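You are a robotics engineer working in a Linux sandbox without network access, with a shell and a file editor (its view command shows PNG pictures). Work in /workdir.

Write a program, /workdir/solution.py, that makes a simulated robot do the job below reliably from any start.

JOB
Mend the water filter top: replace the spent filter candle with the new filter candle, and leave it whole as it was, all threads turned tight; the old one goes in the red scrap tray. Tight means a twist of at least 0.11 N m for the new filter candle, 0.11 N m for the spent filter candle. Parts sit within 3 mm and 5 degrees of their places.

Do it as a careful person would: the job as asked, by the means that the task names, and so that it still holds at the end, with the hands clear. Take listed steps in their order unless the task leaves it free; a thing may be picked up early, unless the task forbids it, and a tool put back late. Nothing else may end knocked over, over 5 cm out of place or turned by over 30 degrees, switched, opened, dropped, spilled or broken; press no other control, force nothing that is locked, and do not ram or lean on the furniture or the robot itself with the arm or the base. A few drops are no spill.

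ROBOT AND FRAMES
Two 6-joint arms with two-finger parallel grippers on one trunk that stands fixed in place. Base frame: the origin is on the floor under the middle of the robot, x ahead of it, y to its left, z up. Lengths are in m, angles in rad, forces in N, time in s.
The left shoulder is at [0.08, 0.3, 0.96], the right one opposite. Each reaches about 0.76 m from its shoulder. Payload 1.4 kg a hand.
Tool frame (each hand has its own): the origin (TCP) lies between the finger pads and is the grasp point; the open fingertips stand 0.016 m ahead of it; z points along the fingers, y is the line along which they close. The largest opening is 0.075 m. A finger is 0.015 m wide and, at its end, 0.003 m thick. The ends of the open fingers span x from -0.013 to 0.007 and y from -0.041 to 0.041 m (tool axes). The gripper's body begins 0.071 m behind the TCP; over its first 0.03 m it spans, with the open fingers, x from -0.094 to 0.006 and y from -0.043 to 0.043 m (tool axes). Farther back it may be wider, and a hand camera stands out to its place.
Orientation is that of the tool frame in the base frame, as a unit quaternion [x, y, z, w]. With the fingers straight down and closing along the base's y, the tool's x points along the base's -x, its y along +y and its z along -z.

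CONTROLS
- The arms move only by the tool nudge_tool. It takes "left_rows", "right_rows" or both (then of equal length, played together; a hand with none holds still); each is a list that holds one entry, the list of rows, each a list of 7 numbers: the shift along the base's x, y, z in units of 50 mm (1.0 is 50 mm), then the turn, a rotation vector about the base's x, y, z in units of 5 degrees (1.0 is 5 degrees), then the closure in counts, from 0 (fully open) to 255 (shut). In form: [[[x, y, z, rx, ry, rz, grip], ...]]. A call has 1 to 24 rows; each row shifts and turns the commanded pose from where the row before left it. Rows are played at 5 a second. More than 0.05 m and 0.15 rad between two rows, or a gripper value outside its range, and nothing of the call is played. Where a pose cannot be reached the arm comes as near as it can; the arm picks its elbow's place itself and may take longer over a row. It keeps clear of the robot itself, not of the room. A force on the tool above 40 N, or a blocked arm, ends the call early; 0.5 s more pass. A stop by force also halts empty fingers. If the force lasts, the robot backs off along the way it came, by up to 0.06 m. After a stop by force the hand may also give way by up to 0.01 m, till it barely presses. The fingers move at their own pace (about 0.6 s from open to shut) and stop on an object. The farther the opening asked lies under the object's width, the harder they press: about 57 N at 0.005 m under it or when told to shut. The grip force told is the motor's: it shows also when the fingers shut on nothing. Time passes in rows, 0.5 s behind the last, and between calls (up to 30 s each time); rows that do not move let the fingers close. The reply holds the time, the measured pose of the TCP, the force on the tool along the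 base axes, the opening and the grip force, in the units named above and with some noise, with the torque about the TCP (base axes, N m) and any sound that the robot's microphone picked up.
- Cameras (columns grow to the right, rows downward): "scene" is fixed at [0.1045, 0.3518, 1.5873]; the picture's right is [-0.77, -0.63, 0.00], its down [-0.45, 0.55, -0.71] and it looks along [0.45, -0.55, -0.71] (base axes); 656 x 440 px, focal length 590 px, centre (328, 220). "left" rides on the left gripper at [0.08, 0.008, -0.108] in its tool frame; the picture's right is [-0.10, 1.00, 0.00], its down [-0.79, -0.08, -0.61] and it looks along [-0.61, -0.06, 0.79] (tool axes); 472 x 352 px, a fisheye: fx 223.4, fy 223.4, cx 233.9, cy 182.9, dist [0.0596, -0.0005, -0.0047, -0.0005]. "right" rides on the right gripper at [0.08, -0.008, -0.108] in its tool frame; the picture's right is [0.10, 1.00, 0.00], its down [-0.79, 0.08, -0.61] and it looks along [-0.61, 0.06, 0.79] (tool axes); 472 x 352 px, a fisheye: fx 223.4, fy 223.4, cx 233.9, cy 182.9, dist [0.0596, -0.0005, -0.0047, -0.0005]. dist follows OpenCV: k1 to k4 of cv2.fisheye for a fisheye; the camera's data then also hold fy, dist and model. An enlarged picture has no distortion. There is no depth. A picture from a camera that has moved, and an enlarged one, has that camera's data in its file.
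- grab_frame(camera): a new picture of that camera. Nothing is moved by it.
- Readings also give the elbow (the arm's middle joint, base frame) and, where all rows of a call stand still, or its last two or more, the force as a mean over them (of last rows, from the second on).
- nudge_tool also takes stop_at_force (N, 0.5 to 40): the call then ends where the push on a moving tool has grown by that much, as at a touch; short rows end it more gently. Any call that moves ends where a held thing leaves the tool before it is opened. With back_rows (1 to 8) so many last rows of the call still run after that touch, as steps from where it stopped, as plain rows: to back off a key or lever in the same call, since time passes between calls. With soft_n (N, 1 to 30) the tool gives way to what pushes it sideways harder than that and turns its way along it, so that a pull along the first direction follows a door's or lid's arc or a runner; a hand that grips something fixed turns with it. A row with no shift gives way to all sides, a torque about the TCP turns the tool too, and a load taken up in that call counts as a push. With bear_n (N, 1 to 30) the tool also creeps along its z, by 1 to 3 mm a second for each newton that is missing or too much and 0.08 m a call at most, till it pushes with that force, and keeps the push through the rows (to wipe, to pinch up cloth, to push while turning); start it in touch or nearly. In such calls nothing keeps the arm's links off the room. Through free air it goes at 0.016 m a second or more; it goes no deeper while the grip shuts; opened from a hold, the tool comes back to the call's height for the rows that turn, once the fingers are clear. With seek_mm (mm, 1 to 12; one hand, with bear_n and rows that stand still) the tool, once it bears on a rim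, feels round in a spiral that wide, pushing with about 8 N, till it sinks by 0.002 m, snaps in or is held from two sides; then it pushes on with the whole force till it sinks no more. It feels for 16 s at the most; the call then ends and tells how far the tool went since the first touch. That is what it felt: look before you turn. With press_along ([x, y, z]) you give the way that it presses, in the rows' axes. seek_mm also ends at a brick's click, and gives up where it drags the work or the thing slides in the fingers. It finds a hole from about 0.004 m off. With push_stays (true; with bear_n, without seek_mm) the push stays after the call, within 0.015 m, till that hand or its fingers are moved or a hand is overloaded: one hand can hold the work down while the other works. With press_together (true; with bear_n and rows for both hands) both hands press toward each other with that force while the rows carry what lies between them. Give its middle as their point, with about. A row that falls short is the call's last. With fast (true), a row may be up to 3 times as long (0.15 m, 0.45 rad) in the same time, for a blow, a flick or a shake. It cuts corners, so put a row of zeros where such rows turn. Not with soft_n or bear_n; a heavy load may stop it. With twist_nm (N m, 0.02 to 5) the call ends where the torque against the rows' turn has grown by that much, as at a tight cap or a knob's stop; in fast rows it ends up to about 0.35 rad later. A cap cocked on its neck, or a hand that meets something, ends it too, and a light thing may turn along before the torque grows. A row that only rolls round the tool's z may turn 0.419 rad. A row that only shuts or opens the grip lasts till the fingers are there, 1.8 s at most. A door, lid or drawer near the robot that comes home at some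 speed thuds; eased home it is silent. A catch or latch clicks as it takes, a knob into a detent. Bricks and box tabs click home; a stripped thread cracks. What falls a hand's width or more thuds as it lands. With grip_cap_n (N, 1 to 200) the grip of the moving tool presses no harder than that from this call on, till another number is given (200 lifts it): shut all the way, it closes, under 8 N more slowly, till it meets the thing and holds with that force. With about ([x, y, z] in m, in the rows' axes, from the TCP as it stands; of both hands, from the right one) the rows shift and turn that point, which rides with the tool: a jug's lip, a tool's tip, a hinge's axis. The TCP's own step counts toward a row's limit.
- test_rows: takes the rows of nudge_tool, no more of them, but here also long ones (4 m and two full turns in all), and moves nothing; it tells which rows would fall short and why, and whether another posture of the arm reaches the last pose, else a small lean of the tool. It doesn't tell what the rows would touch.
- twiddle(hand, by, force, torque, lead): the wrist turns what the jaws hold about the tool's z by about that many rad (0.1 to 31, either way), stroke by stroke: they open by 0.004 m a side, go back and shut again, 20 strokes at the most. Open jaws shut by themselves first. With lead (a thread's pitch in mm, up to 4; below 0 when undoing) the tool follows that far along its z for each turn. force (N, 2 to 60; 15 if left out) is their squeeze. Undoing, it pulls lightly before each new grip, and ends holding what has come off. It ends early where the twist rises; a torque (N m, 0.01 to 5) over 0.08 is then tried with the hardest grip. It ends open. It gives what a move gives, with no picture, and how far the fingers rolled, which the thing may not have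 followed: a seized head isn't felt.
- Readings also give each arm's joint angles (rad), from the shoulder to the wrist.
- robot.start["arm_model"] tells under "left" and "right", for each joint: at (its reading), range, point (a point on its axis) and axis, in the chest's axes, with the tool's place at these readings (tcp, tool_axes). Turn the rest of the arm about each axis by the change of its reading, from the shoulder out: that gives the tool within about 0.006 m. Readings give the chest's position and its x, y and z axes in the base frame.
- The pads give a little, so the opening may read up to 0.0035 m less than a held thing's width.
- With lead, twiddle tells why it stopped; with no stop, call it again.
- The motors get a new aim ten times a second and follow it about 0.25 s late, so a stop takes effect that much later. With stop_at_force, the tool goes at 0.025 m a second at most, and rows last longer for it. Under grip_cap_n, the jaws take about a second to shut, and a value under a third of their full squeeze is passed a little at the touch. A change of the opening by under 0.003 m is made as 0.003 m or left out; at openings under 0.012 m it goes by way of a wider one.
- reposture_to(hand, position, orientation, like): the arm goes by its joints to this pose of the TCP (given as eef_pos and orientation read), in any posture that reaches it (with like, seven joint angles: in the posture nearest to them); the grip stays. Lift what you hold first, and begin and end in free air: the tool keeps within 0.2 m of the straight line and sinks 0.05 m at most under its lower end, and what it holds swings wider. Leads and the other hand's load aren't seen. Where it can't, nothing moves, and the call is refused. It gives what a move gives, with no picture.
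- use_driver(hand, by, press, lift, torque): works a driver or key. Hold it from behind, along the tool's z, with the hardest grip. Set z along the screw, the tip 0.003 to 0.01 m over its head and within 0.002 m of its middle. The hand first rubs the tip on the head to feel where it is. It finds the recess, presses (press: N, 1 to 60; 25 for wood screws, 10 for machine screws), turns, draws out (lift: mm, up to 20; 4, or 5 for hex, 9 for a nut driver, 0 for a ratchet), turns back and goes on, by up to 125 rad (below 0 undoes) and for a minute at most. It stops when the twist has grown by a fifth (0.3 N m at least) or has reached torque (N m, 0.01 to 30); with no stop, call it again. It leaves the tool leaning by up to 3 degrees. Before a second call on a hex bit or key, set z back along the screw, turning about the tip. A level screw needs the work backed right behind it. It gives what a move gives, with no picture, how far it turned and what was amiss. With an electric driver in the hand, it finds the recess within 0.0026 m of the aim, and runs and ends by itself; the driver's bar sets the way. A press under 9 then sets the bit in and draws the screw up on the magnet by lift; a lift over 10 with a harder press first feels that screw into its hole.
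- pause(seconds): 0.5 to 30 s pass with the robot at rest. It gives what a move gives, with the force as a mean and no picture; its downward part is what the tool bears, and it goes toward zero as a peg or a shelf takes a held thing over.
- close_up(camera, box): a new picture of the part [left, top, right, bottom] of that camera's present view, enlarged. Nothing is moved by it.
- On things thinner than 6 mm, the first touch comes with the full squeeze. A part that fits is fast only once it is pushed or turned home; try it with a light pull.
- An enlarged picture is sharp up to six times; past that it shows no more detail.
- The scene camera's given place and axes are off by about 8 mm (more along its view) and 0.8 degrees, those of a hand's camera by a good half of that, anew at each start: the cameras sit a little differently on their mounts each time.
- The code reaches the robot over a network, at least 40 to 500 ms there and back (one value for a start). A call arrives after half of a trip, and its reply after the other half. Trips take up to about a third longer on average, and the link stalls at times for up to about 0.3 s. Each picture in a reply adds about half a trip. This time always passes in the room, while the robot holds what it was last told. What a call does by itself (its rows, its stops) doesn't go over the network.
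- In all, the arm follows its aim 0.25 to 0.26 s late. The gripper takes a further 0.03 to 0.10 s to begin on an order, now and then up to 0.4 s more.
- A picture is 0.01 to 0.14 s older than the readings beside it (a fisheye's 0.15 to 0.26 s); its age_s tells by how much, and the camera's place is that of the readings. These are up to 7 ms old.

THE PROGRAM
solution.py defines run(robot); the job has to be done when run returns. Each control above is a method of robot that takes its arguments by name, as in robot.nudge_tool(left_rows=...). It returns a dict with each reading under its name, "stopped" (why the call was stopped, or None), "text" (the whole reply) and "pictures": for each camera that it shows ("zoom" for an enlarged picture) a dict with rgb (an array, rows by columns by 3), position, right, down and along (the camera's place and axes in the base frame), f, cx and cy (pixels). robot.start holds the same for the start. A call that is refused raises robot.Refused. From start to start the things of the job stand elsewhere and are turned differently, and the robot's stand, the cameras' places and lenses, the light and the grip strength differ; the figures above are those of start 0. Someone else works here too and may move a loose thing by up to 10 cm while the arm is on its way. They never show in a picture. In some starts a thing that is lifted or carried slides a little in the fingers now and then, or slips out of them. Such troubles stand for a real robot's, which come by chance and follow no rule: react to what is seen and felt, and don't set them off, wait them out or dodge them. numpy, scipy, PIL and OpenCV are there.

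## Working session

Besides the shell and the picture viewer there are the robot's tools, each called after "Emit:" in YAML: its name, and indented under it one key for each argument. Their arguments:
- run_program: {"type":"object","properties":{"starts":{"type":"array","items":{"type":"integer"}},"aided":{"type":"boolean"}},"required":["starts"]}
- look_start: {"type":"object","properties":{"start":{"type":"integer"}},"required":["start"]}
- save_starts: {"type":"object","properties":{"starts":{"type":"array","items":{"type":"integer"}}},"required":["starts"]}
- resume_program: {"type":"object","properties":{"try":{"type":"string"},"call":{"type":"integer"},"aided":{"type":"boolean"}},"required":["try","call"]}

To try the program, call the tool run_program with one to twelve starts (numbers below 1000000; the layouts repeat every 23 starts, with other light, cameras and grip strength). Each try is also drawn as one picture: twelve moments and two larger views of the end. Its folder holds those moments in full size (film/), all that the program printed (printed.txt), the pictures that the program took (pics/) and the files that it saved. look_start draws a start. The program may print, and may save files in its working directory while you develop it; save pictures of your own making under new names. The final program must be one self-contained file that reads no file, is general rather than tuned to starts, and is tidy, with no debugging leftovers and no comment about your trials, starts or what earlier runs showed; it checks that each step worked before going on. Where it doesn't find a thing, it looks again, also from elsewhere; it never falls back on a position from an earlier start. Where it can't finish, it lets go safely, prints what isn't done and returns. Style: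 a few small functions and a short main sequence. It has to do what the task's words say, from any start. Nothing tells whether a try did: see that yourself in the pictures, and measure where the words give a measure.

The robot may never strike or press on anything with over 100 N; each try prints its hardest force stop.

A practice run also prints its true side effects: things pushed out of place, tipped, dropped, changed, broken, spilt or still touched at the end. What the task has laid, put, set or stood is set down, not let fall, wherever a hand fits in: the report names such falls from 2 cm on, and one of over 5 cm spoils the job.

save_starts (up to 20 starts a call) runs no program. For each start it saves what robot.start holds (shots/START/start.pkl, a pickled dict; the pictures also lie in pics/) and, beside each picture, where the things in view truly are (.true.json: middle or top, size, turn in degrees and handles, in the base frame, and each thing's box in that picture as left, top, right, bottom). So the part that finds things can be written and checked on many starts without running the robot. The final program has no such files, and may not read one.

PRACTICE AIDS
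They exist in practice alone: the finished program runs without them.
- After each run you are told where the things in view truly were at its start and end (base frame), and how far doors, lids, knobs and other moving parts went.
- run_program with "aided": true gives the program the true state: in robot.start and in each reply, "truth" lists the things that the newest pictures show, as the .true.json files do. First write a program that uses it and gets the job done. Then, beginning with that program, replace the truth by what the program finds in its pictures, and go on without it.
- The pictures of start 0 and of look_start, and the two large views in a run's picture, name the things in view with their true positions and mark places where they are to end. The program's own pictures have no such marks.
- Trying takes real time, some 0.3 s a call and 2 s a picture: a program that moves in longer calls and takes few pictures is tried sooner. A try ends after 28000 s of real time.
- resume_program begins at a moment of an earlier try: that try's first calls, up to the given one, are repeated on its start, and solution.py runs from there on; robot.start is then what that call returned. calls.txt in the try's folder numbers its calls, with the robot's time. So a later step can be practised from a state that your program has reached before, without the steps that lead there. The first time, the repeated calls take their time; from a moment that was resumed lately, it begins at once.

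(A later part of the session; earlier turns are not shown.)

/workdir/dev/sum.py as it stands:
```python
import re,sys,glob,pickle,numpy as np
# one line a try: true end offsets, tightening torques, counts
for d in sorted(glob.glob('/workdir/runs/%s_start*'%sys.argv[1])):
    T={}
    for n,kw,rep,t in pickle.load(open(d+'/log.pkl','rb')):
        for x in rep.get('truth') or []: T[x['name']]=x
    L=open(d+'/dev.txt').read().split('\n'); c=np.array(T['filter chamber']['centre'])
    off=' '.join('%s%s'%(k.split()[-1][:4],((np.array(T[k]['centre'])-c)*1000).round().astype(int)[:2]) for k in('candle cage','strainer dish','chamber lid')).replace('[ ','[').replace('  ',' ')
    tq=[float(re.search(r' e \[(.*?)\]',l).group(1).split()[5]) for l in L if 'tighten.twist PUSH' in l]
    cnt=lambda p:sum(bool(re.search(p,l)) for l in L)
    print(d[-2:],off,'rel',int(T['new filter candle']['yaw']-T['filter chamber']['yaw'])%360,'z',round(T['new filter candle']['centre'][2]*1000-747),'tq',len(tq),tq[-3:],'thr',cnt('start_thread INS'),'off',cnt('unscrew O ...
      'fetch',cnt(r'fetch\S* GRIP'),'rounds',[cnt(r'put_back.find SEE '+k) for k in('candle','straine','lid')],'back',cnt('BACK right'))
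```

Emit:
run_program:
  starts: [161,162,163,164,165,166,167,168,169,170,171,172]
  aided: true

```text
start 161: the program ran to its end; ended at 793 s after 518 calls; force stops 0; side effects: none; picture: runs/021_start161/film.png
truly, at the start (base frame, m): chamber lid middle [0.547, -0.31, 0.889], turned -90.0 degrees; new filter candle middle [0.505, 0.145, 0.774], turned 13.0 degrees; red scrap tray top [0.532, -0.123, 0.751], turned 66.0 degrees; filter chamber middle [0.547, -0.31, 0.808], turned -90.0 degrees; scrap tray middle [0.532, -0.123, 0.762], turned -24.0 degrees
truly, at the end (base frame, m): candle cage middle [0.534, -0.304, 0.804], turned -87.0 degrees; strainer dish middle [0.533, -0.305, 0.862], turned -89.0 degrees; chamber lid middle [0.536, -0.305, 0.889], turned -89.0 degrees; new filter candle middle [0.535, -0.305, 0.795], turned 100.0 degrees; spent filter candle middle [0.539, -0.121, 0.785], turned -72.0 degrees; red scrap tray top [0.532, -0.123, 0.751], turned 66.0 degrees; filter chamber middle [0.535, -0.305, 0.808], turned -92.0 degrees; scrap tray middle [0.532, -0.123, 0.762], turned -24.0 degrees; filter work board middle [0.547, -0.11, 0.748], turned -90.0 degrees
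inject comes_off new candle 1 0.035
injected slip
calls 519 pictures 65 time 792.9 real 2012

start 162: the program ran to its end; ended at 948 s after 534 calls; force stops 0; side effects: none; picture: runs/021_start162/film.png
truly, at the start (base frame, m): chamber lid middle [0.497, -0.21, 0.889], turned -90.0 degrees; new filter candle middle [0.478, 0.26, 0.774], turned 141.0 degrees; red scrap tray top [0.516, 0.066, 0.751], turned 14.0 degrees; scrap tray middle [0.516, 0.066, 0.762], turned -76.0 degrees; filter work board middle [0.497, -0.01, 0.748], turned -90.0 degrees
truly, at the end (base frame, m): candle cage middle [0.498, -0.216, 0.804], turned -90.0 degrees; strainer dish middle [0.496, -0.216, 0.862], turned -91.0 degrees; carbon cartridge middle [0.497, -0.216, 0.871], turned -91.0 degrees; chamber lid middle [0.497, -0.215, 0.889], turned -91.0 degrees; new filter candle middle [0.497, -0.215, 0.795], turned 120.0 degrees; spent filter candle middle [0.525, 0.073, 0.785], turned 30.0 degrees; red scrap tray top [0.517, 0.067, 0.751], turned 14.0 degrees; filter chamber middle [0.497, -0.215, 0.808], turned -99.0 degrees; scrap tray middle [0.517, 0.067, 0.762], turned -76.0 degrees; filter work board middle [0.497, -0.01, 0.748], turned -90.0 degrees
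inject comes_off spent candle 1 0.03
injected slip
calls 535 pictures 66 time 947.3 real 2303

start 163: the program ran to its end; ended at 884 s after 541 calls; force stops 0; side effects: none; picture: runs/021_start163/film.png
truly, at the start (base frame, m): chamber lid middle [0.497, -0.21, 0.889], turned -90.0 degrees; new filter candle middle [0.46, 0.299, 0.774], turned 96.0 degrees; red scrap tray top [0.426, 0.114, 0.751], turned 137.0 degrees; scrap tray middle [0.426, 0.114, 0.762], turned 47.0 degrees
truly, at the end (base frame, m): candle cage middle [0.494, -0.207, 0.804], turned -90.0 degrees; strainer dish middle [0.493, -0.207, 0.862], turned -91.0 degrees; carbon cartridge middle [0.493, -0.207, 0.871], turned -90.0 degrees; chamber lid middle [0.493, -0.206, 0.889], turned -89.0 degrees; new filter candle middle [0.493, -0.206, 0.795], turned 113.0 degrees; spent filter candle middle [0.428, 0.115, 0.785], turned 40.0 degrees; red scrap tray top [0.427, 0.115, 0.751], turned 137.0 degrees; filter chamber middle [0.493, -0.206, 0.808], turned -100.0 degrees; scrap tray middle [0.427, 0.115, 0.762], turned 47.0 degrees
inject comes_off spent candle 1 0.015
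injected slip
inject comes_off new candle 1 0.02
injected slip
calls 542 pictures 67 time 884.2 real 2078

start 164: the program ran to its end; ended at 800 s after 506 calls; force stops 0; side effects: none; picture: runs/021_start164/film.png
truly, at the start (base frame, m): chamber lid middle [0.547, -0.36, 0.889], turned -90.0 degrees; new filter candle middle [0.507, 0.055, 0.774], turned -102.0 degrees; red scrap tray top [0.502, -0.084, 0.751], turned -89.0 degrees; filter chamber middle [0.547, -0.36, 0.808], turned -90.0 degrees; scrap tray middle [0.502, -0.084, 0.762], turned -179.0 degrees; filter work board middle [0.547, -0.16, 0.748], turned -90.0 degrees; washing basket middle [0.62, 0.455, 0.78], turned 0.0 degrees; green school t-shirt middle [0.623, 0.461, 0.769], its own corners (two of the hem, then the upper outer ends) [[0.636, 0.428, 0.745], [0.64, 0.454, 0.74], [0.708, 0.519, 0.74], [0.521, 0.434, 0.74]], the middle of its top edge [0.605, 0.505, 0.741], 22% lying open
truly, at the end (base frame, m): candle cage middle [0.54, -0.359, 0.804], turned -90.0 degrees; strainer dish middle [0.539, -0.358, 0.862], turned -90.0 degrees; chamber lid middle [0.539, -0.358, 0.889], turned -89.0 degrees; new filter candle middle [0.539, -0.359, 0.795], turned 94.0 degrees; spent filter candle middle [0.505, -0.083, 0.785], turned -58.0 degrees; red scrap tray top [0.503, -0.084, 0.751], turned -89.0 degrees; filter chamber middle [0.539, -0.359, 0.808], turned -98.0 degrees; scrap tray middle [0.503, -0.084, 0.762], turned -179.0 degrees; filter work board middle [0.547, -0.16, 0.748], turned -90.0 degrees; washing basket middle [0.62, 0.455, 0.78], turned 0.0 degrees; green school t-shirt middle [0.623, 0.461, 0.769], its own corners (two of the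 hem, then the upper outer ends) [[0.636, 0.428, 0.745], [0.64, 0.454, 0.74], [0.708, 0.519, 0.74], [0.521, 0.434, 0.74]], the middle of its top edge [0.605, 0.505, 0.741], 22% lying open
inject miss
the spent candle is not in the tray
calls 507 pictures 67 time 799.7 real 1938

start 165: the program ran to its end; ended at 779 s after 494 calls; force stops 0; side effects: none; picture: runs/021_start165/film.png
truly, at the start (base frame, m): chamber lid middle [0.547, -0.36, 0.889], turned -90.0 degrees; new filter candle middle [0.525, 0.168, 0.774], turned -118.0 degrees; red scrap tray top [0.547, -0.108, 0.751], turned 97.0 degrees; filter chamber middle [0.547, -0.36, 0.808], turned -90.0 degrees; washing basket middle [0.62, 0.455, 0.78], turned 0.0 degrees; green school t-shirt middle [0.623, 0.461, 0.769], its own corners (two of the hem, then the upper outer ends) [[0.636, 0.428, 0.745], [0.64, 0.454, 0.74], [0.708, 0.519, 0.74], [0.521, 0.434, 0.74]], the middle of its top edge [0.605, 0.505, 0.741], 22% lying open; filter work board middle [0.547, -0.16, 0.748], turned -90.0 degrees
truly, at the end (base frame, m): candle cage middle [0.534, -0.357, 0.804], turned -88.0 degrees; strainer dish middle [0.534, -0.357, 0.862], turned -90.0 degrees; chamber lid middle [0.533, -0.357, 0.889], turned -89.0 degrees; new filter candle middle [0.534, -0.356, 0.795], turned 107.0 degrees; spent filter candle middle [0.55, -0.104, 0.785], turned -57.0 degrees; red scrap tray top [0.547, -0.108, 0.751], turned 97.0 degrees; filter chamber middle [0.534, -0.356, 0.808], turned -92.0 degrees; filter work board middle [0.547, -0.16, 0.748], turned -90.0 degrees; scrap tray middle [0.547, -0.108, 0.762], turned 7.0 degrees; washing basket middle [0.62, 0.455, 0.78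], turned 0.0 degrees; green school t-shirt middle [0.623, 0.461, 0.769], its own corners (two of the hem, then the upper outer ends) [[0.636, 0.428, 0.745], [0.64, 0.454, 0.74], [0.708, 0.519, 0.74], [0.521, 0.434, 0.74]], the middle of its top edge [0.605, 0.505, 0.741], 22% lying open
inject comes_off new candle 1 0.04
injected slip
calls 495 pictures 63 time 778.5 real 1900

start 166: the program ran to its end; ended at 691 s after 467 calls; force stops 0; side effects: none; picture: runs/021_start166/film.png
truly, at the start (base frame, m): chamber lid middle [0.497, -0.31, 0.889], turned -90.0 degrees; new filter candle middle [0.484, 0.198, 0.774], turned -46.0 degrees; red scrap tray top [0.41, 0.018, 0.751], turned 10.0 degrees; filter chamber middle [0.497, -0.31, 0.808], turned -90.0 degrees; scrap tray middle [0.41, 0.018, 0.762], turned -80.0 degrees; filter work board middle [0.497, -0.11, 0.748], turned -90.0 degrees; washing basket middle [0.57, 0.505, 0.78], turned 0.0 degrees; green school t-shirt middle [0.573, 0.511, 0.769], its own corners (two of the hem, then the upper outer ends) [[0.586, 0.478, 0.745], [0.59, 0.504, 0.74], [0.658, 0.569, 0.74], [0.471, 0.484, 0.74]], the middle of its top edge [0.555, 0.555, 0.741], 22% lying open
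truly, at the end (base frame, m): candle cage middle [0.493, -0.307, 0.804], turned -89.0 degrees; strainer dish middle [0.491, -0.307, 0.862], turned -90.0 degrees; chamber lid middle [0.492, -0.307, 0.889], turned -88.0 degrees; new filter candle middle [0.493, -0.308, 0.795], turned 120.0 degrees; spent filter candle middle [0.416, 0.02, 0.785], turned -50.0 degrees; red scrap tray top [0.41, 0.018, 0.751], turned 9.0 degrees; filter chamber middle [0.493, -0.308, 0.808], turned -89.0 degrees; filter work board middle [0.497, -0.11, 0.748], turned -90.0 degrees; scrap tray middle [0.41, 0.018, 0.762], turned -81.0 degrees; washing basket middle [0.57, 0.505, 0.78], turned 0.0 degrees; green school t-shirt middle [0.573, 0.511, 0.769], its own corners (two of the hem, then the upper outer ends) [[0.586, 0.478, 0.745], [0.59, 0.504, 0.74], [0.658, 0.569, 0.74], [0.471, 0.484, 0.74]], the middle of its top edge [0.555, 0.555, 0.741], 22% lying open
stopped in row 6 (right hand): the held thing left the tool; the commanded pose is now the measured one
calls 468 pictures 63 time 690.6 real 1738

start 167: the program ran to its end; ended at 804 s after 512 calls; force stops 0; side effects: none; picture: runs/021_start167/film.png
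truly, at the start (base frame, m): chamber lid middle [0.547, -0.36, 0.889], turned -90.0 degrees; new filter candle middle [0.498, 0.117, 0.774], turned -151.0 degrees; red scrap tray top [0.596, -0.148, 0.751], turned -74.0 degrees; washing basket middle [0.62, 0.455, 0.78], turned 0.0 degrees; green school t-shirt middle [0.623, 0.461, 0.769], its own corners (two of the hem, then the upper outer ends) [[0.636, 0.428, 0.745], [0.64, 0.454, 0.74], [0.708, 0.519, 0.74], [0.521, 0.434, 0.74]], the middle of its top edge [0.605, 0.505, 0.741], 22% lying open
truly, at the end (base frame, m): candle cage middle [0.543, -0.345, 0.804], turned -87.0 degrees; strainer dish middle [0.542, -0.344, 0.862], turned -87.0 degrees; chamber lid middle [0.543, -0.345, 0.889], turned -86.0 degrees; new filter candle middle [0.543, -0.345, 0.795], turned 81.0 degrees; spent filter candle middle [0.6, -0.151, 0.785], turned -72.0 degrees; red scrap tray top [0.596, -0.148, 0.751], turned -74.0 degrees; filter chamber middle [0.543, -0.345, 0.808], turned -101.0 degrees; filter work board middle [0.547, -0.16, 0.748], turned -90.0 degrees; scrap tray middle [0.596, -0.148, 0.762], turned -164.0 degrees; washing basket middle [0.62, 0.455, 0.78], turned 0.0 degrees; green school t-shirt middle [0.623, 0.461, 0.769], its own corners (two of the hem, then the upper outer ends) [[0.636, 0.428, 0.745], [0.64, 0.454, 0.74], [0.708, 0.519, 0.74], [0.521, 0.434, 0.74]], the middle of its top edge [0.605, 0.505, 0.741], 22% lying open
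calls 513 pictures 62 time 803.6 real 1973

start 168: the program ran to its end; ended at 762 s after 496 calls; force stops 0; side effects: none; picture: runs/021_start168/film.png
truly, at the start (base frame, m): chamber lid middle [0.397, -0.26, 0.889], turned -90.0 degrees; new filter candle middle [0.408, 0.266, 0.774], turned -18.0 degrees; red scrap tray top [0.431, -0.011, 0.751], turned -139.0 degrees; filter chamber middle [0.397, -0.26, 0.808], turned -90.0 degrees; filter work board middle [0.397, -0.06, 0.748], turned -90.0 degrees; washing basket middle [0.47, 0.555, 0.78], turned 0.0 degrees; green school t-shirt middle [0.473, 0.561, 0.769], its own corners (two of the hem, then the upper outer ends) [[0.486, 0.528, 0.745], [0.49, 0.554, 0.74], [0.558, 0.619, 0.74], [0.371, 0.534, 0.74]], the middle of its top edge [0.455, 0.605, 0.741], 22% lying open; scrap tray middle [0.431, -0.011, 0.762], turned 131.0 degrees
truly, at the end (base frame, m): candle cage middle [0.398, -0.26, 0.804], turned -91.0 degrees; strainer dish middle [0.397, -0.26, 0.862], turned -92.0 degrees; chamber lid middle [0.399, -0.262, 0.889], turned -92.0 degrees; new filter candle middle [0.398, -0.26, 0.795], turned -54.0 degrees; spent filter candle middle [0.432, -0.009, 0.785], turned -61.0 degrees; red scrap tray top [0.431, -0.011, 0.751], turned -139.0 degrees; filter chamber middle [0.398, -0.26, 0.808], turned -102.0 degrees; filter work board middle [0.397, -0.06, 0.748], turned -90.0 degrees; washing basket middle [0.47, 0.555, 0.78], turned 0.0 degrees; green school t-shirt middle [0.473, 0.561, 0.769], its own corners (two of the hem, then the upper outer ends) [[0.486, 0.528, 0.745], [0.49, 0.554, 0.74], [0.558, 0.619, 0.74], [0.371, 0.534, 0.74]], the middle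 of its top edge [0.455, 0.605, 0.741], 22% lying open; scrap tray middle [0.431, -0.011, 0.762], turned 131.0 degrees
calls 497 pictures 60 time 761.5 real 1988

start 169: the program ran to its end; ended at 885 s after 554 calls; force stops 0; side effects: none; picture: runs/021_start169/film.png
truly, at the start (base frame, m): chamber lid middle [0.497, -0.36, 0.889], turned -90.0 degrees; new filter candle middle [0.502, 0.064, 0.774], turned 17.0 degrees; red scrap tray top [0.493, -0.172, 0.751], turned -68.0 degrees; filter chamber middle [0.497, -0.36, 0.808], turned -90.0 degrees; green school t-shirt middle [0.573, 0.461, 0.769], its own corners (two of the hem, then the upper outer ends) [[0.586, 0.428, 0.745], [0.59, 0.454, 0.74], [0.658, 0.519, 0.74], [0.471, 0.434, 0.74]], the middle of its top edge [0.555, 0.505, 0.741], 22% lying open; washing basket middle [0.57, 0.455, 0.78], turned 0.0 degrees; scrap tray middle [0.493, -0.172, 0.762], turned -158.0 degrees; filter work board middle [0.497, -0.16, 0.748], turned -90.0 degrees
truly, at the end (base frame, m): candle cage middle [0.499, -0.357, 0.804], turned -87.0 degrees; strainer dish middle [0.498, -0.357, 0.862], turned -89.0 degrees; chamber lid middle [0.499, -0.357, 0.889], turned -91.0 degrees; new filter candle middle [0.499, -0.357, 0.795], turned 102.0 degrees; spent filter candle middle [0.502, -0.166, 0.785], turned -64.0 degrees; red scrap tray top [0.493, -0.172, 0.751], turned -68.0 degrees; filter chamber middle [0.499, -0.357, 0.808], turned -88.0 degrees; scrap tray middle [0.493, -0.172, 0.762], turned -158.0 degrees; filter work board middle [0.497, -0.16, 0.748], turned -90.0 degrees; green school t-shirt middle [0.573, 0.461, 0.769], its own corners (two of the hem, then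 the upper outer ends) [[0.586, 0.428, 0.745], [0.59, 0.454, 0.74], [0.658, 0.519, 0.74], [0.471, 0.434, 0.74]], the middle of its top edge [0.555, 0.505, 0.741], 22% lying open; washing basket middle [0.57, 0.455, 0.78], turned 0.0 degrees
inject miss
the spent candle is not in the tray
the lid is not where it was
calls 555 pictures 75 time 884.7 real 2074

start 170: the program ran to its end; ended at 593 s after 319 calls; force stops 0; side effects: none; picture: runs/021_start170/film.png
truly, at the start (base frame, m): chamber lid middle [0.547, -0.31, 0.889], turned -90.0 degrees; new filter candle middle [0.545, 0.16, 0.774], turned 94.0 degrees; red scrap tray top [0.477, 0.004, 0.751], turned -131.0 degrees; filter chamber middle [0.547, -0.31, 0.808], turned -90.0 degrees; filter work board middle [0.547, -0.11, 0.748], turned -90.0 degrees; scrap tray middle [0.477, 0.004, 0.762], turned 139.0 degrees
truly, at the end (base frame, m): candle cage middle [0.402, -0.307, 0.794], turned -91.0 degrees; strainer dish middle [0.422, -0.455, 0.757], turned -112.0 degrees; carbon cartridge middle [0.422, -0.455, 0.766], turned -112.0 degrees; chamber lid middle [0.401, -0.651, 0.76], turned -135.0 degrees; new filter candle middle [0.545, -0.319, 0.801], turned 113.0 degrees; spent filter candle middle [0.481, 0.007, 0.785], turned -49.0 degrees; red scrap tray top [0.477, 0.004, 0.751], turned -131.0 degrees; filter chamber middle [0.548, -0.31, 0.808], turned -89.0 degrees; filter work board middle [0.547, -0.11, 0.748], turned -90.0 degrees; scrap tray middle [0.477, 0.004, 0.762], turned 139.0 degrees
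inject start_thread new candle -1 0.025
injected slip
the new candle is not to be found
the new candle is not to be found
Stopped: the new candle is not to be found. Not done: fit the new candle; screw it tight; put back the cage; put back the dish; put back the lid
calls 320 pictures 50 time 593.3 real 1498

start 171: the program ran to its end; ended at 764 s after 468 calls; force stops 0; side effects: none; picture: runs/021_start171/film.png
truly, at the start (base frame, m): chamber lid middle [0.497, -0.26, 0.889], turned -90.0 degrees; new filter candle middle [0.497, 0.183, 0.774], turned 13.0 degrees; red scrap tray top [0.421, 0.029, 0.751], turned 159.0 degrees; filter chamber middle [0.497, -0.26, 0.808], turned -90.0 degrees; scrap tray middle [0.421, 0.029, 0.762], turned 69.0 degrees; filter work board middle [0.497, -0.06, 0.748], turned -90.0 degrees
truly, at the end (base frame, m): candle cage middle [0.495, -0.26, 0.804], turned -90.0 degrees; strainer dish middle [0.495, -0.26, 0.862], turned -90.0 degrees; carbon cartridge middle [0.495, -0.261, 0.871], turned -90.0 degrees; chamber lid middle [0.494, -0.26, 0.889], turned -90.0 degrees; new filter candle middle [0.495, -0.259, 0.795], turned 108.0 degrees; spent filter candle middle [0.424, 0.032, 0.785], turned -60.0 degrees; red scrap tray top [0.421, 0.029, 0.751], turned 159.0 degrees; filter chamber middle [0.495, -0.259, 0.808], turned -98.0 degrees; scrap tray middle [0.421, 0.029, 0.762], turned 69.0 degrees; filter work board middle [0.497, -0.06, 0.748], turned -90.0 degrees; washing basket middle [0.57, 0.555, 0.78], turned 0.0 degrees; green school t-shirt middle [0.573, 0.561, 0.769], its own corners (two of the hem, then the upper outer ends) [[0.586, 0.528, 0.745], [0.59, 0.554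, 0.74], [0.658, 0.619, 0.74], [0.471, 0.534, 0.74]], the middle of its top edge [0.555, 0.605, 0.741], 22% lying open
inject miss
the spent candle is not in the tray
calls 469 pictures 64 time 763.5 real 1948

start 172: the program ran to its end; ended at 797 s after 453 calls; force stops 0; side effects: none; picture: runs/021_start172/film.png
truly, at the start (base frame, m): chamber lid middle [0.447, -0.31, 0.889], turned -90.0 degrees; new filter candle middle [0.429, 0.233, 0.774], turned 8.0 degrees; red scrap tray top [0.417, 0.002, 0.751], turned -36.0 degrees; filter chamber middle [0.447, -0.31, 0.808], turned -90.0 degrees; green school t-shirt middle [0.523, 0.511, 0.769], its own corners (two of the hem, then the upper outer ends) [[0.536, 0.478, 0.745], [0.54, 0.504, 0.74], [0.608, 0.569, 0.74], [0.421, 0.484, 0.74]], the middle of its top edge [0.505, 0.555, 0.741], 22% lying open; washing basket middle [0.52, 0.505, 0.78], turned 0.0 degrees; filter work board middle [0.447, -0.11, 0.748], turned -90.0 degrees; scrap tray middle [0.417, 0.002, 0.762], turned -126.0 degrees
truly, at the end (base frame, m): candle cage middle [0.442, -0.307, 0.804], turned -87.0 degrees; strainer dish middle [0.44, -0.307, 0.862], turned -89.0 degrees; carbon cartridge middle [0.44, -0.307, 0.871], turned -89.0 degrees; chamber lid middle [0.442, -0.307, 0.889], turned -89.0 degrees; new filter candle middle [0.441, -0.307, 0.795], turned 152.0 degrees; spent filter candle middle [0.432, 0.012, 0.785], turned -43.0 degrees; red scrap tray top [0.417, 0.002, 0.751], turned -36.0 degrees; filter chamber middle [0.441, -0.307, 0.808], turned -97.0 degrees; filter work board middle [0.447, -0.11, 0.748], turned -90.0 degrees; green school t-shirt middle [0.523, 0.511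, 0.769], its own corners (two of the hem, then the upper outer ends) [[0.536, 0.478, 0.745], [0.54, 0.504, 0.74], [0.608, 0.569, 0.74], [0.421, 0.484, 0.74]], the middle of its top edge [0.505, 0.555, 0.741], 22% lying open; washing basket middle [0.52, 0.505, 0.78], turned 0.0 degrees; scrap tray middle [0.417, 0.002, 0.762], turned -126.0 degrees
calls 454 pictures 58 time 796.8 real 1932
```

```bash
cd /workdir; python3 dev/sum.py 021; grep -B6 -A12 "left the tool" runs/021_start166/dev.txt | sed -E 's/ +/ /g; s/\[ /[/g; s/ \]/]/g; s/\. / /g; s/\.\]/]/g' | cut -c1-190 | head -24; echo; grep -A14 "INJECT" runs/021_start170/dev.txt | sed -E 's/ +/ /g; s/\[ /[/g; s/ \]/]/g; s/\. / /g; s/\.\]/]/g' | cut -c1-190; echo; grep -h "unscrew.twist\|unscrew OFF" runs/021_start167/dev.txt | sed -E 's/ +/ /g; s/\[ /[/g; s/ \]/]/g; s/\. / /g; s/\.\]/]/g' | cut -c1-190; grep "SEE" runs/021_start167/dev.txt | awk '{print $1,$3,$(NF-4),$(NF-3)}' | tr '\n' ';' | cut -c1-1500
```

```text
61 cage[-1 1] dish[-2 0] lid[1 0] rel 192 z 48 tq 27 [0.9, 2.2, 2.6] thr 1 off 1 fetch 1 rounds [1, 1, 4] back 1
62 cage[1 -1] dish[-1 -1] lid[0 0] rel 219 z 48 tq 27 [0.6, 1.4, 2.0] thr 1 off 1 fetch 2 rounds [1, 1, 3] back 1
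63 cage[1 -1] dish[0 -1] lid[0 0] rel 213 z 48 tq 27 [0.1, 1.7, 2.8] thr 1 off 1 fetch 2 rounds [1, 2, 1] back 2
64 cage[1 0] dish[0 1] lid[0 1] rel 192 z 48 tq 28 [1.0, 1.3, 2.3] thr 1 off 1 fetch 1 rounds [1, 1, 3] back 1
65 cage[0 -1] dish[0 -1] lid[-1 -1] rel 199 z 48 tq 26 [0.7, 1.9, 2.1] thr 1 off 1 fetch 1 rounds [1, 4, 1] back 1
66 cage[0 1] dish[-2 1] lid[-1 1] rel 209 z 48 tq 25 [0.9, 1.7, 1.4] thr 1 off 1 fetch 1 rounds [1, 1, 2] back 1
67 cage[0 0] dish[-1 1] lid[0 0] rel 182 z 48 tq 28 [0.9, 1.6, 2.0] thr 1 off 1 fetch 1 rounds [1, 1, 3] back 0
68 cage[0 0] dish[-1 0] lid[1 -2] rel 48 z 48 tq 27 [1.1, 1.8, 2.5] thr 1 off 1 fetch 1 rounds [1, 1, 3] back 0
69 cage[0 0] dish[-1 0] lid[0 0] rel 190 z 48 tq 26 [1.1, 1.7, 1.5] thr 1 off 1 fetch 2 rounds [1, 3, 1] back 2
70 cage[-146  3] dish[-126 -145] lid[-147 -341] rel 202 z 54 tq 0 [] thr 0 off 1 fetch 2 rounds [0, 0, 0] back 3
71 cage[0 -1] dish[0 -1] lid[-1 -1] rel 206 z 48 tq 29 [1.0, 2.0, 2.7] thr 1 off 1 fetch 1 rounds [1, 1, 1] back 1
72 cage[1 0] dish[-1 0] lid[1 0] rel 249 z 48 tq 27 [1.1, 1.7, 2.8] thr 1 off 1 fetch 1 rounds [1, 1, 1] back 0
360 557 put_back.seat_part INS True [-2.4 -195.2 11.7] goal [-3 -195.8 10.7] T[-5 -196 58] y-89 t1 T[-4 -198 61] y-89 t0 F [0.8 -0.4 0.5]
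366 564 put_back.find SEE candle 0.93 [-5.8 -195.7 58.8] tilt [-0.3 -0.5] T[-4 -197 57] y-89 t0 T[-4 -198 61] y-89 t0
370 568 put_back.follow_chamber.find SEE candle 0.94 [-5.9 -196.2 58.9] tilt [-0.3 -0.4] T[-4 -197 57] y-89 t0 T[-4 -198 61] y-89 t0
374 572 put_back.take.find SEE straine 0.80 [-124.8 -346.4 15.5] tilt [0.2 0.4] T[-129 -342 10] y-115 t0 
380 579 put_back.take.pick SEE straine 0.76 [-121.2 -348.1 16.9] tilt [-0.2 0] T[-129 -342 10] y-115 t0 
385 586 put_back.take.pick GRIP at [-125.8 -346.3 22.1] miss [-0.5 0.5 0.4] e [0 -0.2 0.1 0 -0.2 0.1] F [-0.4 1.5 -0.1] Tz -0.01 g52.7 off [0.7 0 -0.4]
386 588 put_back.hover.travel !! stopped in row 6 (right hand): the held thing left the tool; the commanded pose is now the measured one []
388 590 BACK right stopped in row 6 (right hand): the held thing left the tool; the commanded pose is now the measured one
388 590 BACK left stopped in row 6 (right hand): the held thing left the tool; the commanded pose is now the measured one
392 594 put_back.follow_chamber.find SEE candle 0.91 [-5.5 -196.2 59.1] tilt [-0.5 -0.2] T[-4 -197 57] y-89 t0 T[-4 -198 61] y-89 t0
396 599 put_back.take.find SEE straine 0.82 [-123.8 -344.1 15.5] tilt [0 -0.2] T[-127 -341 10] y-115 t0 
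400 604 put_back.take.pick SEE straine 0.73 [-120.1 -346.4 16.8] tilt [-0.1 -0.1] T[-127 -341 10] y-115 t0 
404 609 put_back.take.pick GRIP at [-124 -343.9 22.1] miss [-1.3 -0.2 0.3] e [-0.2 -0.3 0.3 0 -0.2 -0.1] F [-1.3 0.3 -0.2] Tz -0.04 g52.7 off [1.1 0 -0.3]
409 616 put_back.hover.check_hold.clearest SEE straine 0.67 [-2.3 -196.4 161.8] tilt [0.1 -0] T[-5 -197 153] y-90 t1 T[-4 -198 61] y-89 t0
409 616 put_back.hover.check_hold.clearest SEE straine 0.68 [-2.3 -196.4 161.8] tilt [0.1 -0] T[-5 -197 153] y-90 t1 T[-4 -198 61] y-89 t0
409 616 put_back.hover.check_hold.clearest SEE straine 0.67 [-2.2 -196.4 161.8] tilt [0.1 -0] T[-5 -197 153] y-90 t1 T[-4 -198 61] y-89 t0
411 619 put_back.seat_part.insert PUSH at [-6.8 -197.4 129.6] miss [-0.4 -0.5 -0.6] e [-0.2 -0 0.2 -0.2 -0.5 -0.2] F [0.3 -0.4 0.2] Tz 0.04 g52.7
411 619 put_back.seat_part INS True [-1.8 -196.9 107.7] goal [-2.3 -197.3 105.6] T[-5 -197 117] y-90 t1 T[-4 -198 61] y-89 t0 F [0.3 -0.4 0.2]
417 626 put_back.find SEE straine 0.83 [-5.7 -195.9 121.2] tilt [0.3 0] T[-5 -197 115] y-90 t0 T[-4 -198 61] y-89 t0
421 630 put_back.follow_chamber.find SEE straine 0.84 [-5.5 -196.5 120.9] tilt [0.2 0.1] T[-5 -197 115] y-90 t0 T[-4 -198 61] y-89 t0
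425 636 put_back.take.find SEE lid 0.94 [-140.2 -547.9 19.8] tilt [0.6 0.7] T[-148 -542 13] y-139 t0 

282 532 start_thread.insert INJECT new candle [-1.7 -199.5 58.7]
283 534 start_thread.insert FELL T[-2 -209 54] y113 t14
285 537 BACK right injected slip
285 537 BACK left injected slip
289 542 start_thread.take.find SEE new can 0.45 [-6.5 -201.4 50.7] tilt [-1.3 -2.9] T[-2 -209 54] y113 t14 T[1 -200 61] y-89 t0
289 542 start_thread.take.find SEE new can 0.45 [-6.5 -201.4 50.7] tilt [-1.3 -2.9] T[-2 -209 54] y113 t14 T[1 -200 61] y-89 t0
293 549 start_thread.take.find SEE new can 0.45 [3.6 -207.2 47.2] tilt [-0.3 -3.6] T[-2 -209 54] y113 t14 T[1 -200 61] y-89 t0
293 549 start_thread.take.find SEE new can 0.45 [3.6 -207.2 47.2] tilt [-0.3 -3.6] T[-2 -209 54] y113 t14 T[1 -200 61] y-89 t0
297 556 start_thread.take.find SEE new can 0.52 [-3.7 -210 52.7] tilt [-3.7 -3.6] T[-2 -209 54] y113 t14 T[1 -200 61] y-89 t0
297 556 start_thread.take.find SEE new can 0.52 [-3.7 -210 52.7] tilt [-3.7 -3.6] T[-2 -209 54] y113 t14 T[1 -200 61] y-89 t0
301 562 start_thread.take.find SEE new can 0.44 [-1.2 -214.7 48.3] tilt [-0.4 -0.9] T[-2 -209 54] y113 t14 T[1 -200 61] y-89 t0
301 562 start_thread.take.find SEE new can 0.47 [-131.6 -213.1 38.1] tilt [0.1 3.1] T[-2 -209 54] y113 t14 T[1 -200 61] y-89 t0
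301 562 BACK right the new candle is not to be found
301 562 BACK left the new candle is not to be found
305 568 start_thread.take.find SEE new can 0.40 [-5.3 -200.7 48.6] tilt [0.1 -0.7] T[-2 -209 54] y113 t14 T[1 -200 61] y-89 t0

115 160 unscrew.twist PUSH 12 at [-5 -206.3 69] miss [2.1 2.7 2.2] e [0.1 -0.1 -0.1 -0.1 -0.7 -0.4] F [-4 0.6 10.4] Tz -0.01 g52.2
125 181 unscrew.twist PUSH 2 at [-4.3 -205.7 73.9] miss [1.4 1.5 -1.1] e [0.3 0.4 -0.7 0.2 0.3 -0.2] F [-5.2 0.5 1] Tz -0.01 g52.2
133 199 unscrew.twist PUSH 2 at [-4.1 -203.6 76.9] miss [1.3 0.5 -1.1] e [0.2 0.5 -0.7 0.4 0.4 -0.5] F [-5.5 0.6 2.3] Tz -0.05 g52.2
141 217 unscrew.twist PUSH 2 at [-4.4 -204.6 74.7] miss [1.4 -0 -1] e [0.2 0.6 -0.9 0.5 0.7 -0.7] F [-3.4 0.7 2.1] Tz -0.06 g52.2
149 235 unscrew.twist PUSH 2 at [-4.6 -202.9 77.5] miss [1.6 -1.1 -1.1] e [0.2 1 -1.6 1.1 0.8 -0.9] F [-2.6 0.3 2.5] Tz -0.01 g52.2
157 254 unscrew.twist PUSH 12 at [-4.8 -202.6 76.6] miss [2 0.1 1.2] e [0.2 0.2 -0.8 0.4 0.5 -0.6] F [-2.1 -0.2 12.2] Tz -0.02 g51.8
165 272 unscrew.twist PUSH 2 at [-4.3 -202.6 78.4] miss [1.4 -1.1 -1.3] e [0.1 1 -1.5 1 0.4 -0.4] F [-5.3 1.7 2.8] Tz -0.04 g52.2
172 280 unscrew OFF True at [-4.3 -202.4 119.5] miss [-0 -0.2 -0.2] e [-0 0.5 -0.8 0.8 0.1 -0.1] F [2.3 -0.4 -2.1] Tz 0.02 g52.2 T[0 -197 61] y-88 t0
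22 survey.find T[49. 12.;22 survey.find T[49. 12.;26 survey.find.find T[49. 12.;30 survey.find 0. -200.;34 lift_out.take_out.find 0. -200.;38 lift_out.take_out.pick 0. -200.;45 lift_out.set_aside.hover.check_hold.clearest T[-154. -539.;45 lift_out.set_aside.hover.check_hold.clearest T[-154. -539.;45 lift_out.set_aside.hover.check_hold.clearest T[-154. -539.;53 lift_out.set_aside.set_down T[-150. -541.;57 lift_out.take_out.find 0. -200.;63 lift_out.take_out.pick 0. -200.;70 lift_out.set_aside.hover.check_hold.clearest T[-127. -342.;70 lift_out.set_aside.hover.check_hold.clearest T[-127. -342.;70 lift_out.set_aside.hover.check_hold.clearest T[-127. -342.;78 lift_out.set_aside.set_down T[-129. -341.;82 lift_out.take_out.find 0. -200.;86 lift_out.take_out.pick 0. -200.;96 lift_out.set_aside.hover.check_hold.clearest 0. -200.;96 lift_out.set_aside.hover.check_hold.clearest 0. -200.;96 lift_out.set_aside.hover.check_hold.clearest 0. -200.;103 lift_out.set_aside.set_down 0. -200.;107 unscrew.take_out.find 0. -200.;111 unscrew.take_out.pick 0. -200.;172 unscrew.comes_off.clearest 0. -197.;172 unscrew.comes_off.clearest 0. -197.;177 scrap.stand_in_tray.find T[49. 12.;186 scrap.stand_in_tray.line_up.hover.check_hold.clearest 54. 18.;186 scrap.stand_in_tray.line_up.hover.check_hold.clearest 54. 18.;186 scrap.stand_in_tray.line_up.hover.check_hold.clearest 54. 18.;186 scrap.stand_in_tray.line_up T[49. 12.;194 scrap.stand_in_tray.set_down T[53. 9.;198 scrap.find T[49. 12.;220 start_thread
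```

```bash
cd /workdir && ls && wc -l src/* && cat dev/mk.sh && cat src/a_geom.py src/b_arm.py
```

```text
__pycache__
dev
mont.py
pics
runs
shots
solution.py
src
src_011
src_012
src_015
src_017
src_018
src_019
src_020
src_old
start0
tmp
   76 src/a_geom.py
  201 src/b_arm.py
  183 src/c_vision.py
  199 src/d_parts.py
  497 src/e_job.py
 1156 total
cd /workdir; cat src/[a-e]_*.py ${1:+dev/$1.py} > solution.py; python3 -m py_compile solution.py; wc -l solution.py
"""Replace the spent candle of a water filter top and put the top together again.

Each arm first calibrates itself against the work board with its hand camera. Things are found by
fitting their outlines to that camera's pictures. The right arm takes the top apart and rebuilds it;
the left one picks up the new candle and hands it over.
"""
import cv2
import numpy as np
from scipy.linalg import block_diag
from scipy.ndimage import map_coordinates
from scipy.optimize import least_squares, lsq_linear
from scipy.spatial.transform import Rotation

DEG = np.pi / 180
UP = np.array([0.0, 0.0, 1.0])


class Trouble(Exception):
    """A step did not work."""


# ---------------------------------------------------------------- poses (4 x 4)

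def pose(at=(0, 0, 0), turn=(0, 0, 0)):
    T = np.eye(4)
    T[:3, :3] = cv2.Rodrigues(np.array(turn, float))[0]
    T[:3, 3] = at
    return T


def turn_of(T):
    return Rotation.from_matrix(T[:3, :3]).as_rotvec()


def inv(T):
    return np.linalg.inv(T)


def apply(T, points):
    return np.asarray(points) @ T[:3, :3].T + T[:3, 3]


def norm(v):
    return np.linalg.norm(v, axis=-1)


def unit(v):
    return v / (norm(v)[..., None] + 1e-12)


def step(A, B):
    """Shift and turn, in the outer axes, that lead from pose A to pose B."""
    return np.r_[B[:3, 3] - A[:3, 3], turn_of(B @ inv(A))]


def stepped(T, by):
    """T shifted and turned about its own origin, in the outer axes."""
    out = pose(turn=np.r_[by, 0, 0, 0][3:6]) @ T
    out[:3, 3] = T[:3, 3] + by[:3]
    return out


def raised(T, height):
    return stepped(T, height * UP)


def footprint(T):
    """The level pose on the board below T."""
    return pose(T[:3, 3] * [1, 1, 0], turn_of(T) * UP)


def pointing(at, heading, lean=0.0):
    """Fingers down with the camera behind them, then leant forward along the heading."""
    return pose(at, heading * UP) @ pose(turn=(0, np.pi - lean, 0))


# ---------------------------------------------------------------- arms

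JOINTS = [0, 1, 3, 4, 5, 6]
FRICTION = np.array([0.27, 0.85, 0.8, 0.5, 0.55, 0.4]) * DEG  # how far each joint trails its aim
JOINT_DOUBT = np.array([4, 0.7, 0.7, 4, 3, 4]) * DEG  # how far each joint may lie from its reading
STIFFNESS = np.array([80, 80, 80, 10, 10, 10])  # N m a radian
MARGIN = 0.025  # aims keep this far from the joints' limits, and targets twice as far
OPEN = 0.075
IN_FRONT = np.array([0.5, 0, 0.747])  # where the search for the work board begins
WAITING = np.array([0.3, 0.3, 1.02])  # where the left hand waits, and the right one opposite


def parts_of(way, pace):
    """Fractions that cut a way into rows of at most `pace` times the longest row."""
    count = int(max(norm(way[:3]) / 0.05, norm(way[3:]) / 0.15) / pace) + 1
    return np.arange(1, count + 1) / count


class Arm:
    """One arm, moved in the frame of the work board (origin in the middle of its top)."""

    def __init__(self, robot, side, readings):
        self.robot, self.side, self.readings = robot, side, readings
        self.mirror = np.array([1, 1 if side == "left" else -1, 1])
        model = robot.start["arm_model"][side]
        chest = np.array(robot.start["chest position"])
        self.rest = np.array(model["at"])[JOINTS]
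        self.low, self.high = np.array(model["range"])[JOINTS].T + [[2 * MARGIN], [-2 * MARGIN]]
        self.low[2] = 0.42  # the elbow is straight at about 0.15
        self.pivots = np.array(model["point"])[JOINTS] + chest
        self.axes = unit(np.array(model["axis"])[JOINTS])
        tool = Rotation.from_matrix(np.transpose(model["tool_axes"])).as_rotvec()
        self.tool = pose(model["tcp"] + chest, tool)
        self.errors = np.r_[np.zeros(6), -IN_FRONT]  # six joint offsets, then the shift from base to board
        self.known = self.errors  # the same without rough guesses, and its covariance
        self.doubt = np.diag(np.r_[JOINT_DOUBT, 0.2, 0.2, 0.01] ** 2)
        self.mount = self.told_mount(robot.start["pictures"][side])
        self.mount[:3, 3] = self.mirror * (0.08, 0.008, -0.108)
        self.command = self.read_pose()
        self.target, self.way = self.joints(), np.zeros(6)  # where each joint should be, and which way it last ran
        self.sag, self.friction = np.zeros(6), FRICTION
        self.grip = 0.0
        self.load, self.hold = None, None  # the part in the hand, and the tool's pose in that part's frame

    def read(self, name):
        return np.array(self.readings[f"{self.side}_{name}"])

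    def read_pose(self):
        return pose(self.read("eef_pos"), Rotation.from_quat(self.read("orientation")).as_rotvec())

    def told_mount(self, picture):
        axes = np.transpose([picture["right"], picture["down"], picture["along"]])
        return inv(self.read_pose()) @ pose(picture["position"], Rotation.from_matrix(axes).as_rotvec())

    def joints(self):
        return self.read("joint angles")[JOINTS]

    def gap(self):
        return float(self.read("finger_gap"))

    def chain(self, q):
        """Tool pose and Jacobian at the joint angles q."""
        T, axes, pivots = np.eye(4), [], []
        for axis, pivot, angle in zip(self.axes, self.pivots, q - self.rest):
            axes.append(T[:3, :3] @ axis)
            pivots.append(apply(T, pivot))
            joint = pose(turn=axis * angle)
            joint[:3, 3] = pivot - apply(joint, pivot)
            T = T @ joint
        T = T @ self.tool
        return T, np.c_[np.cross(axes, T[:3, 3] - pivots), axes].T

    def placed(self, q, errors=None):
        """Where the tool truly is at the joint readings q."""
        errors = self.errors if errors is None else errors
        return pose(errors[6:]) @ self.chain(q + errors[:6])[0]

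    def where(self, errors=None):
        q = self.joints()
        return self.placed(q, errors) @ inv(self.chain(q)[0]) @ self.read_pose()

    def solve(self, goal, q):
        """Joint readings that bring the tool nearest to the goal, and the room left to their limits."""
        goal = pose(-self.errors[6:]) @ goal
        weights = np.repeat([10.0, 1.0], 3)
        for _ in range(30):
            T, jacobian = self.chain(q + self.errors[:6])
            miss = weights * step(T, goal)
            if norm(miss) < 2e-4:
                return q, min((q - self.low).min(), (self.high - q).min())
            damped = np.vstack([weights[:, None] * jacobian, 0.03 * np.eye(6)])
            change = lsq_linear(damped, np.r_[miss, np.zeros(6)], (self.low - q, self.high - q), "bvls").x
            q = q + change * min(1, 0.4 / (abs(change).max() + 1e-9))
        return q, -norm(miss)

    def room(self, *goals):
        """The least room to the joint limits over these poses; below zero if one is out of reach."""
        return min(self.solve(goal, self.rest)[1] for goal in goals)

    def swing(self, goal):
        """Poses on the way to a goal by the joints, for large turns."""
        return [self.placed(q) for q in np.linspace(self.target, self.solve(goal, self.rest)[0], 6)[1:]]

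    def home(self, outward=0.0):
        return pointing(self.mirror * (WAITING + [0, outward, 0]) + self.errors[6:], 0)

    def carried(self):
        """The pose of the part in the hand."""
        return self.where() @ inv(self.hold)

    def shoulder(self):
        return self.pivots[0][:2] + self.errors[6:8]

    def heading(self, point):
        """Direction from the shoulder to a point."""
        x, y = point[:2] - self.shoulder()
        return np.arctan2(y, x)

    def aims(self, goals, pace, press):
        """Commanded poses, one a row, along straight lines through the goals, pressing down with that force."""
        here, turned_at, aims = self.placed(self.target), self.joints(), [self.command]
        for goal in goals:
            way = step(here, goal)
            for part in parts_of(way, 0.8 * pace):
                last, ran = self.target, self.way
                self.target = self.solve(stepped(here, way * part), last)[0]
                runs = abs(self.target - turned_at) > 0.0012
                self.way = np.where(runs, np.sign(self.target - turned_at), ran)
                turned_at = np.where(runs, self.target, turned_at)
                lead = self.sag + self.way * self.friction - press * self.chain(self.target)[1][2] / STIFFNESS
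                turns_back = any(self.way != ran)  # then the lag is taken up before the tool sets off
                for q in (last, self.target) if turns_back else (self.target,):
                    row = step(aims[-1], self.chain(np.clip(q + lead, self.low - MARGIN, self.high + MARGIN))[0])
                    aims += [stepped(aims[-1], row * share) for share in parts_of(row, 0.98)]
            here = goal
        return aims[1:] + aims[-1:]

    def rows(self, aims):
        rows = []
        for before, aim in zip([self.command] + aims, aims):
            way = step(before, aim)
            rows.append([*map(float, way / np.repeat([0.05, 5 * DEG], 3)), self.grip])
        return rows

    def call(self, control, **arguments):
        try:
            reply = getattr(self.robot, control)(**arguments)
        except self.robot.Refused as refusal:
            raise Trouble(f"a call was refused ({refusal})")
        self.readings.update(reply)
        return reply

    def play(self, aims, **options):
        for first in range(0, len(aims), 24):
            batch = aims[first:first + 24]
            reply = self.call("nudge_tool", **{f"{self.side}_rows": [self.rows(batch)]}, **options)
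            if reply["stopped"] or "out of reach" in reply["text"]:
                self.command, self.target = self.read_pose(), self.joints()
                if not reply["stopped"]:  # a stop resets the robot's own aim, falling short doesn't
                    self.call("reposture_to", hand=self.side, position=self.read("eef_pos").tolist(),
                              orientation=self.read("orientation").tolist(), like=self.read("joint angles").tolist())
                raise Trouble(reply["stopped"] or "a pose is out of reach")
            self.command = batch[-1]

    def push(self, *goals, pace=1.2, press=0):
        """Go through the goals; the soft joints give way to whatever the hand meets."""
        self.play(self.aims(goals, pace, press))

    def move(self, *goals, pace=1.2, within=1.0, tries=7):
        """Go through free air, learn what the joints trail by and correct till the readings are that close."""
        for _ in range(tries):
            self.push(*goals, pace=pace)
            if norm(step(self.where(), self.placed(self.target))[:3]) > 0.04:
                self.relax()
                raise Trouble(f"the {self.side} hand is held back")
            short = self.target - self.joints()
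            self.sag = np.clip(self.sag + 0.5 * short, -3 * DEG, 3 * DEG)
            self.friction = np.clip(self.friction + 0.2 * short * self.way, FRICTION / 2, FRICTION * 2.5)
            goals = goals[-1:]
            miss = norm(step(self.where(), goals[0]) * [1, 1, 0.4, 0.03, 0.03, 0.03])
            if miss < within:
                return
        if miss > 0.03:
            raise Trouble(f"the {self.side} hand does not get there")

    def relax(self):
        """Stop pressing on anything: aim at where the joints are."""
        self.target, self.way = self.joints(), np.zeros(6)
        self.push(self.placed(self.target))

    def jaws(self, opening):
        self.grip = float(np.clip(255 * (1 - opening / OPEN), 0, 255))
        self.play([self.command], grip_cap_n=30)

    def look(self, hide=True):
        self.call("pause", seconds=0.5)  # a picture is older than the readings beside it
        picture = self.robot.grab_frame(camera=self.side)["pictures"][self.side]
        view = View(picture, self.where() @ self.mount)
        return hide_hand(view, self) if hide else view
```

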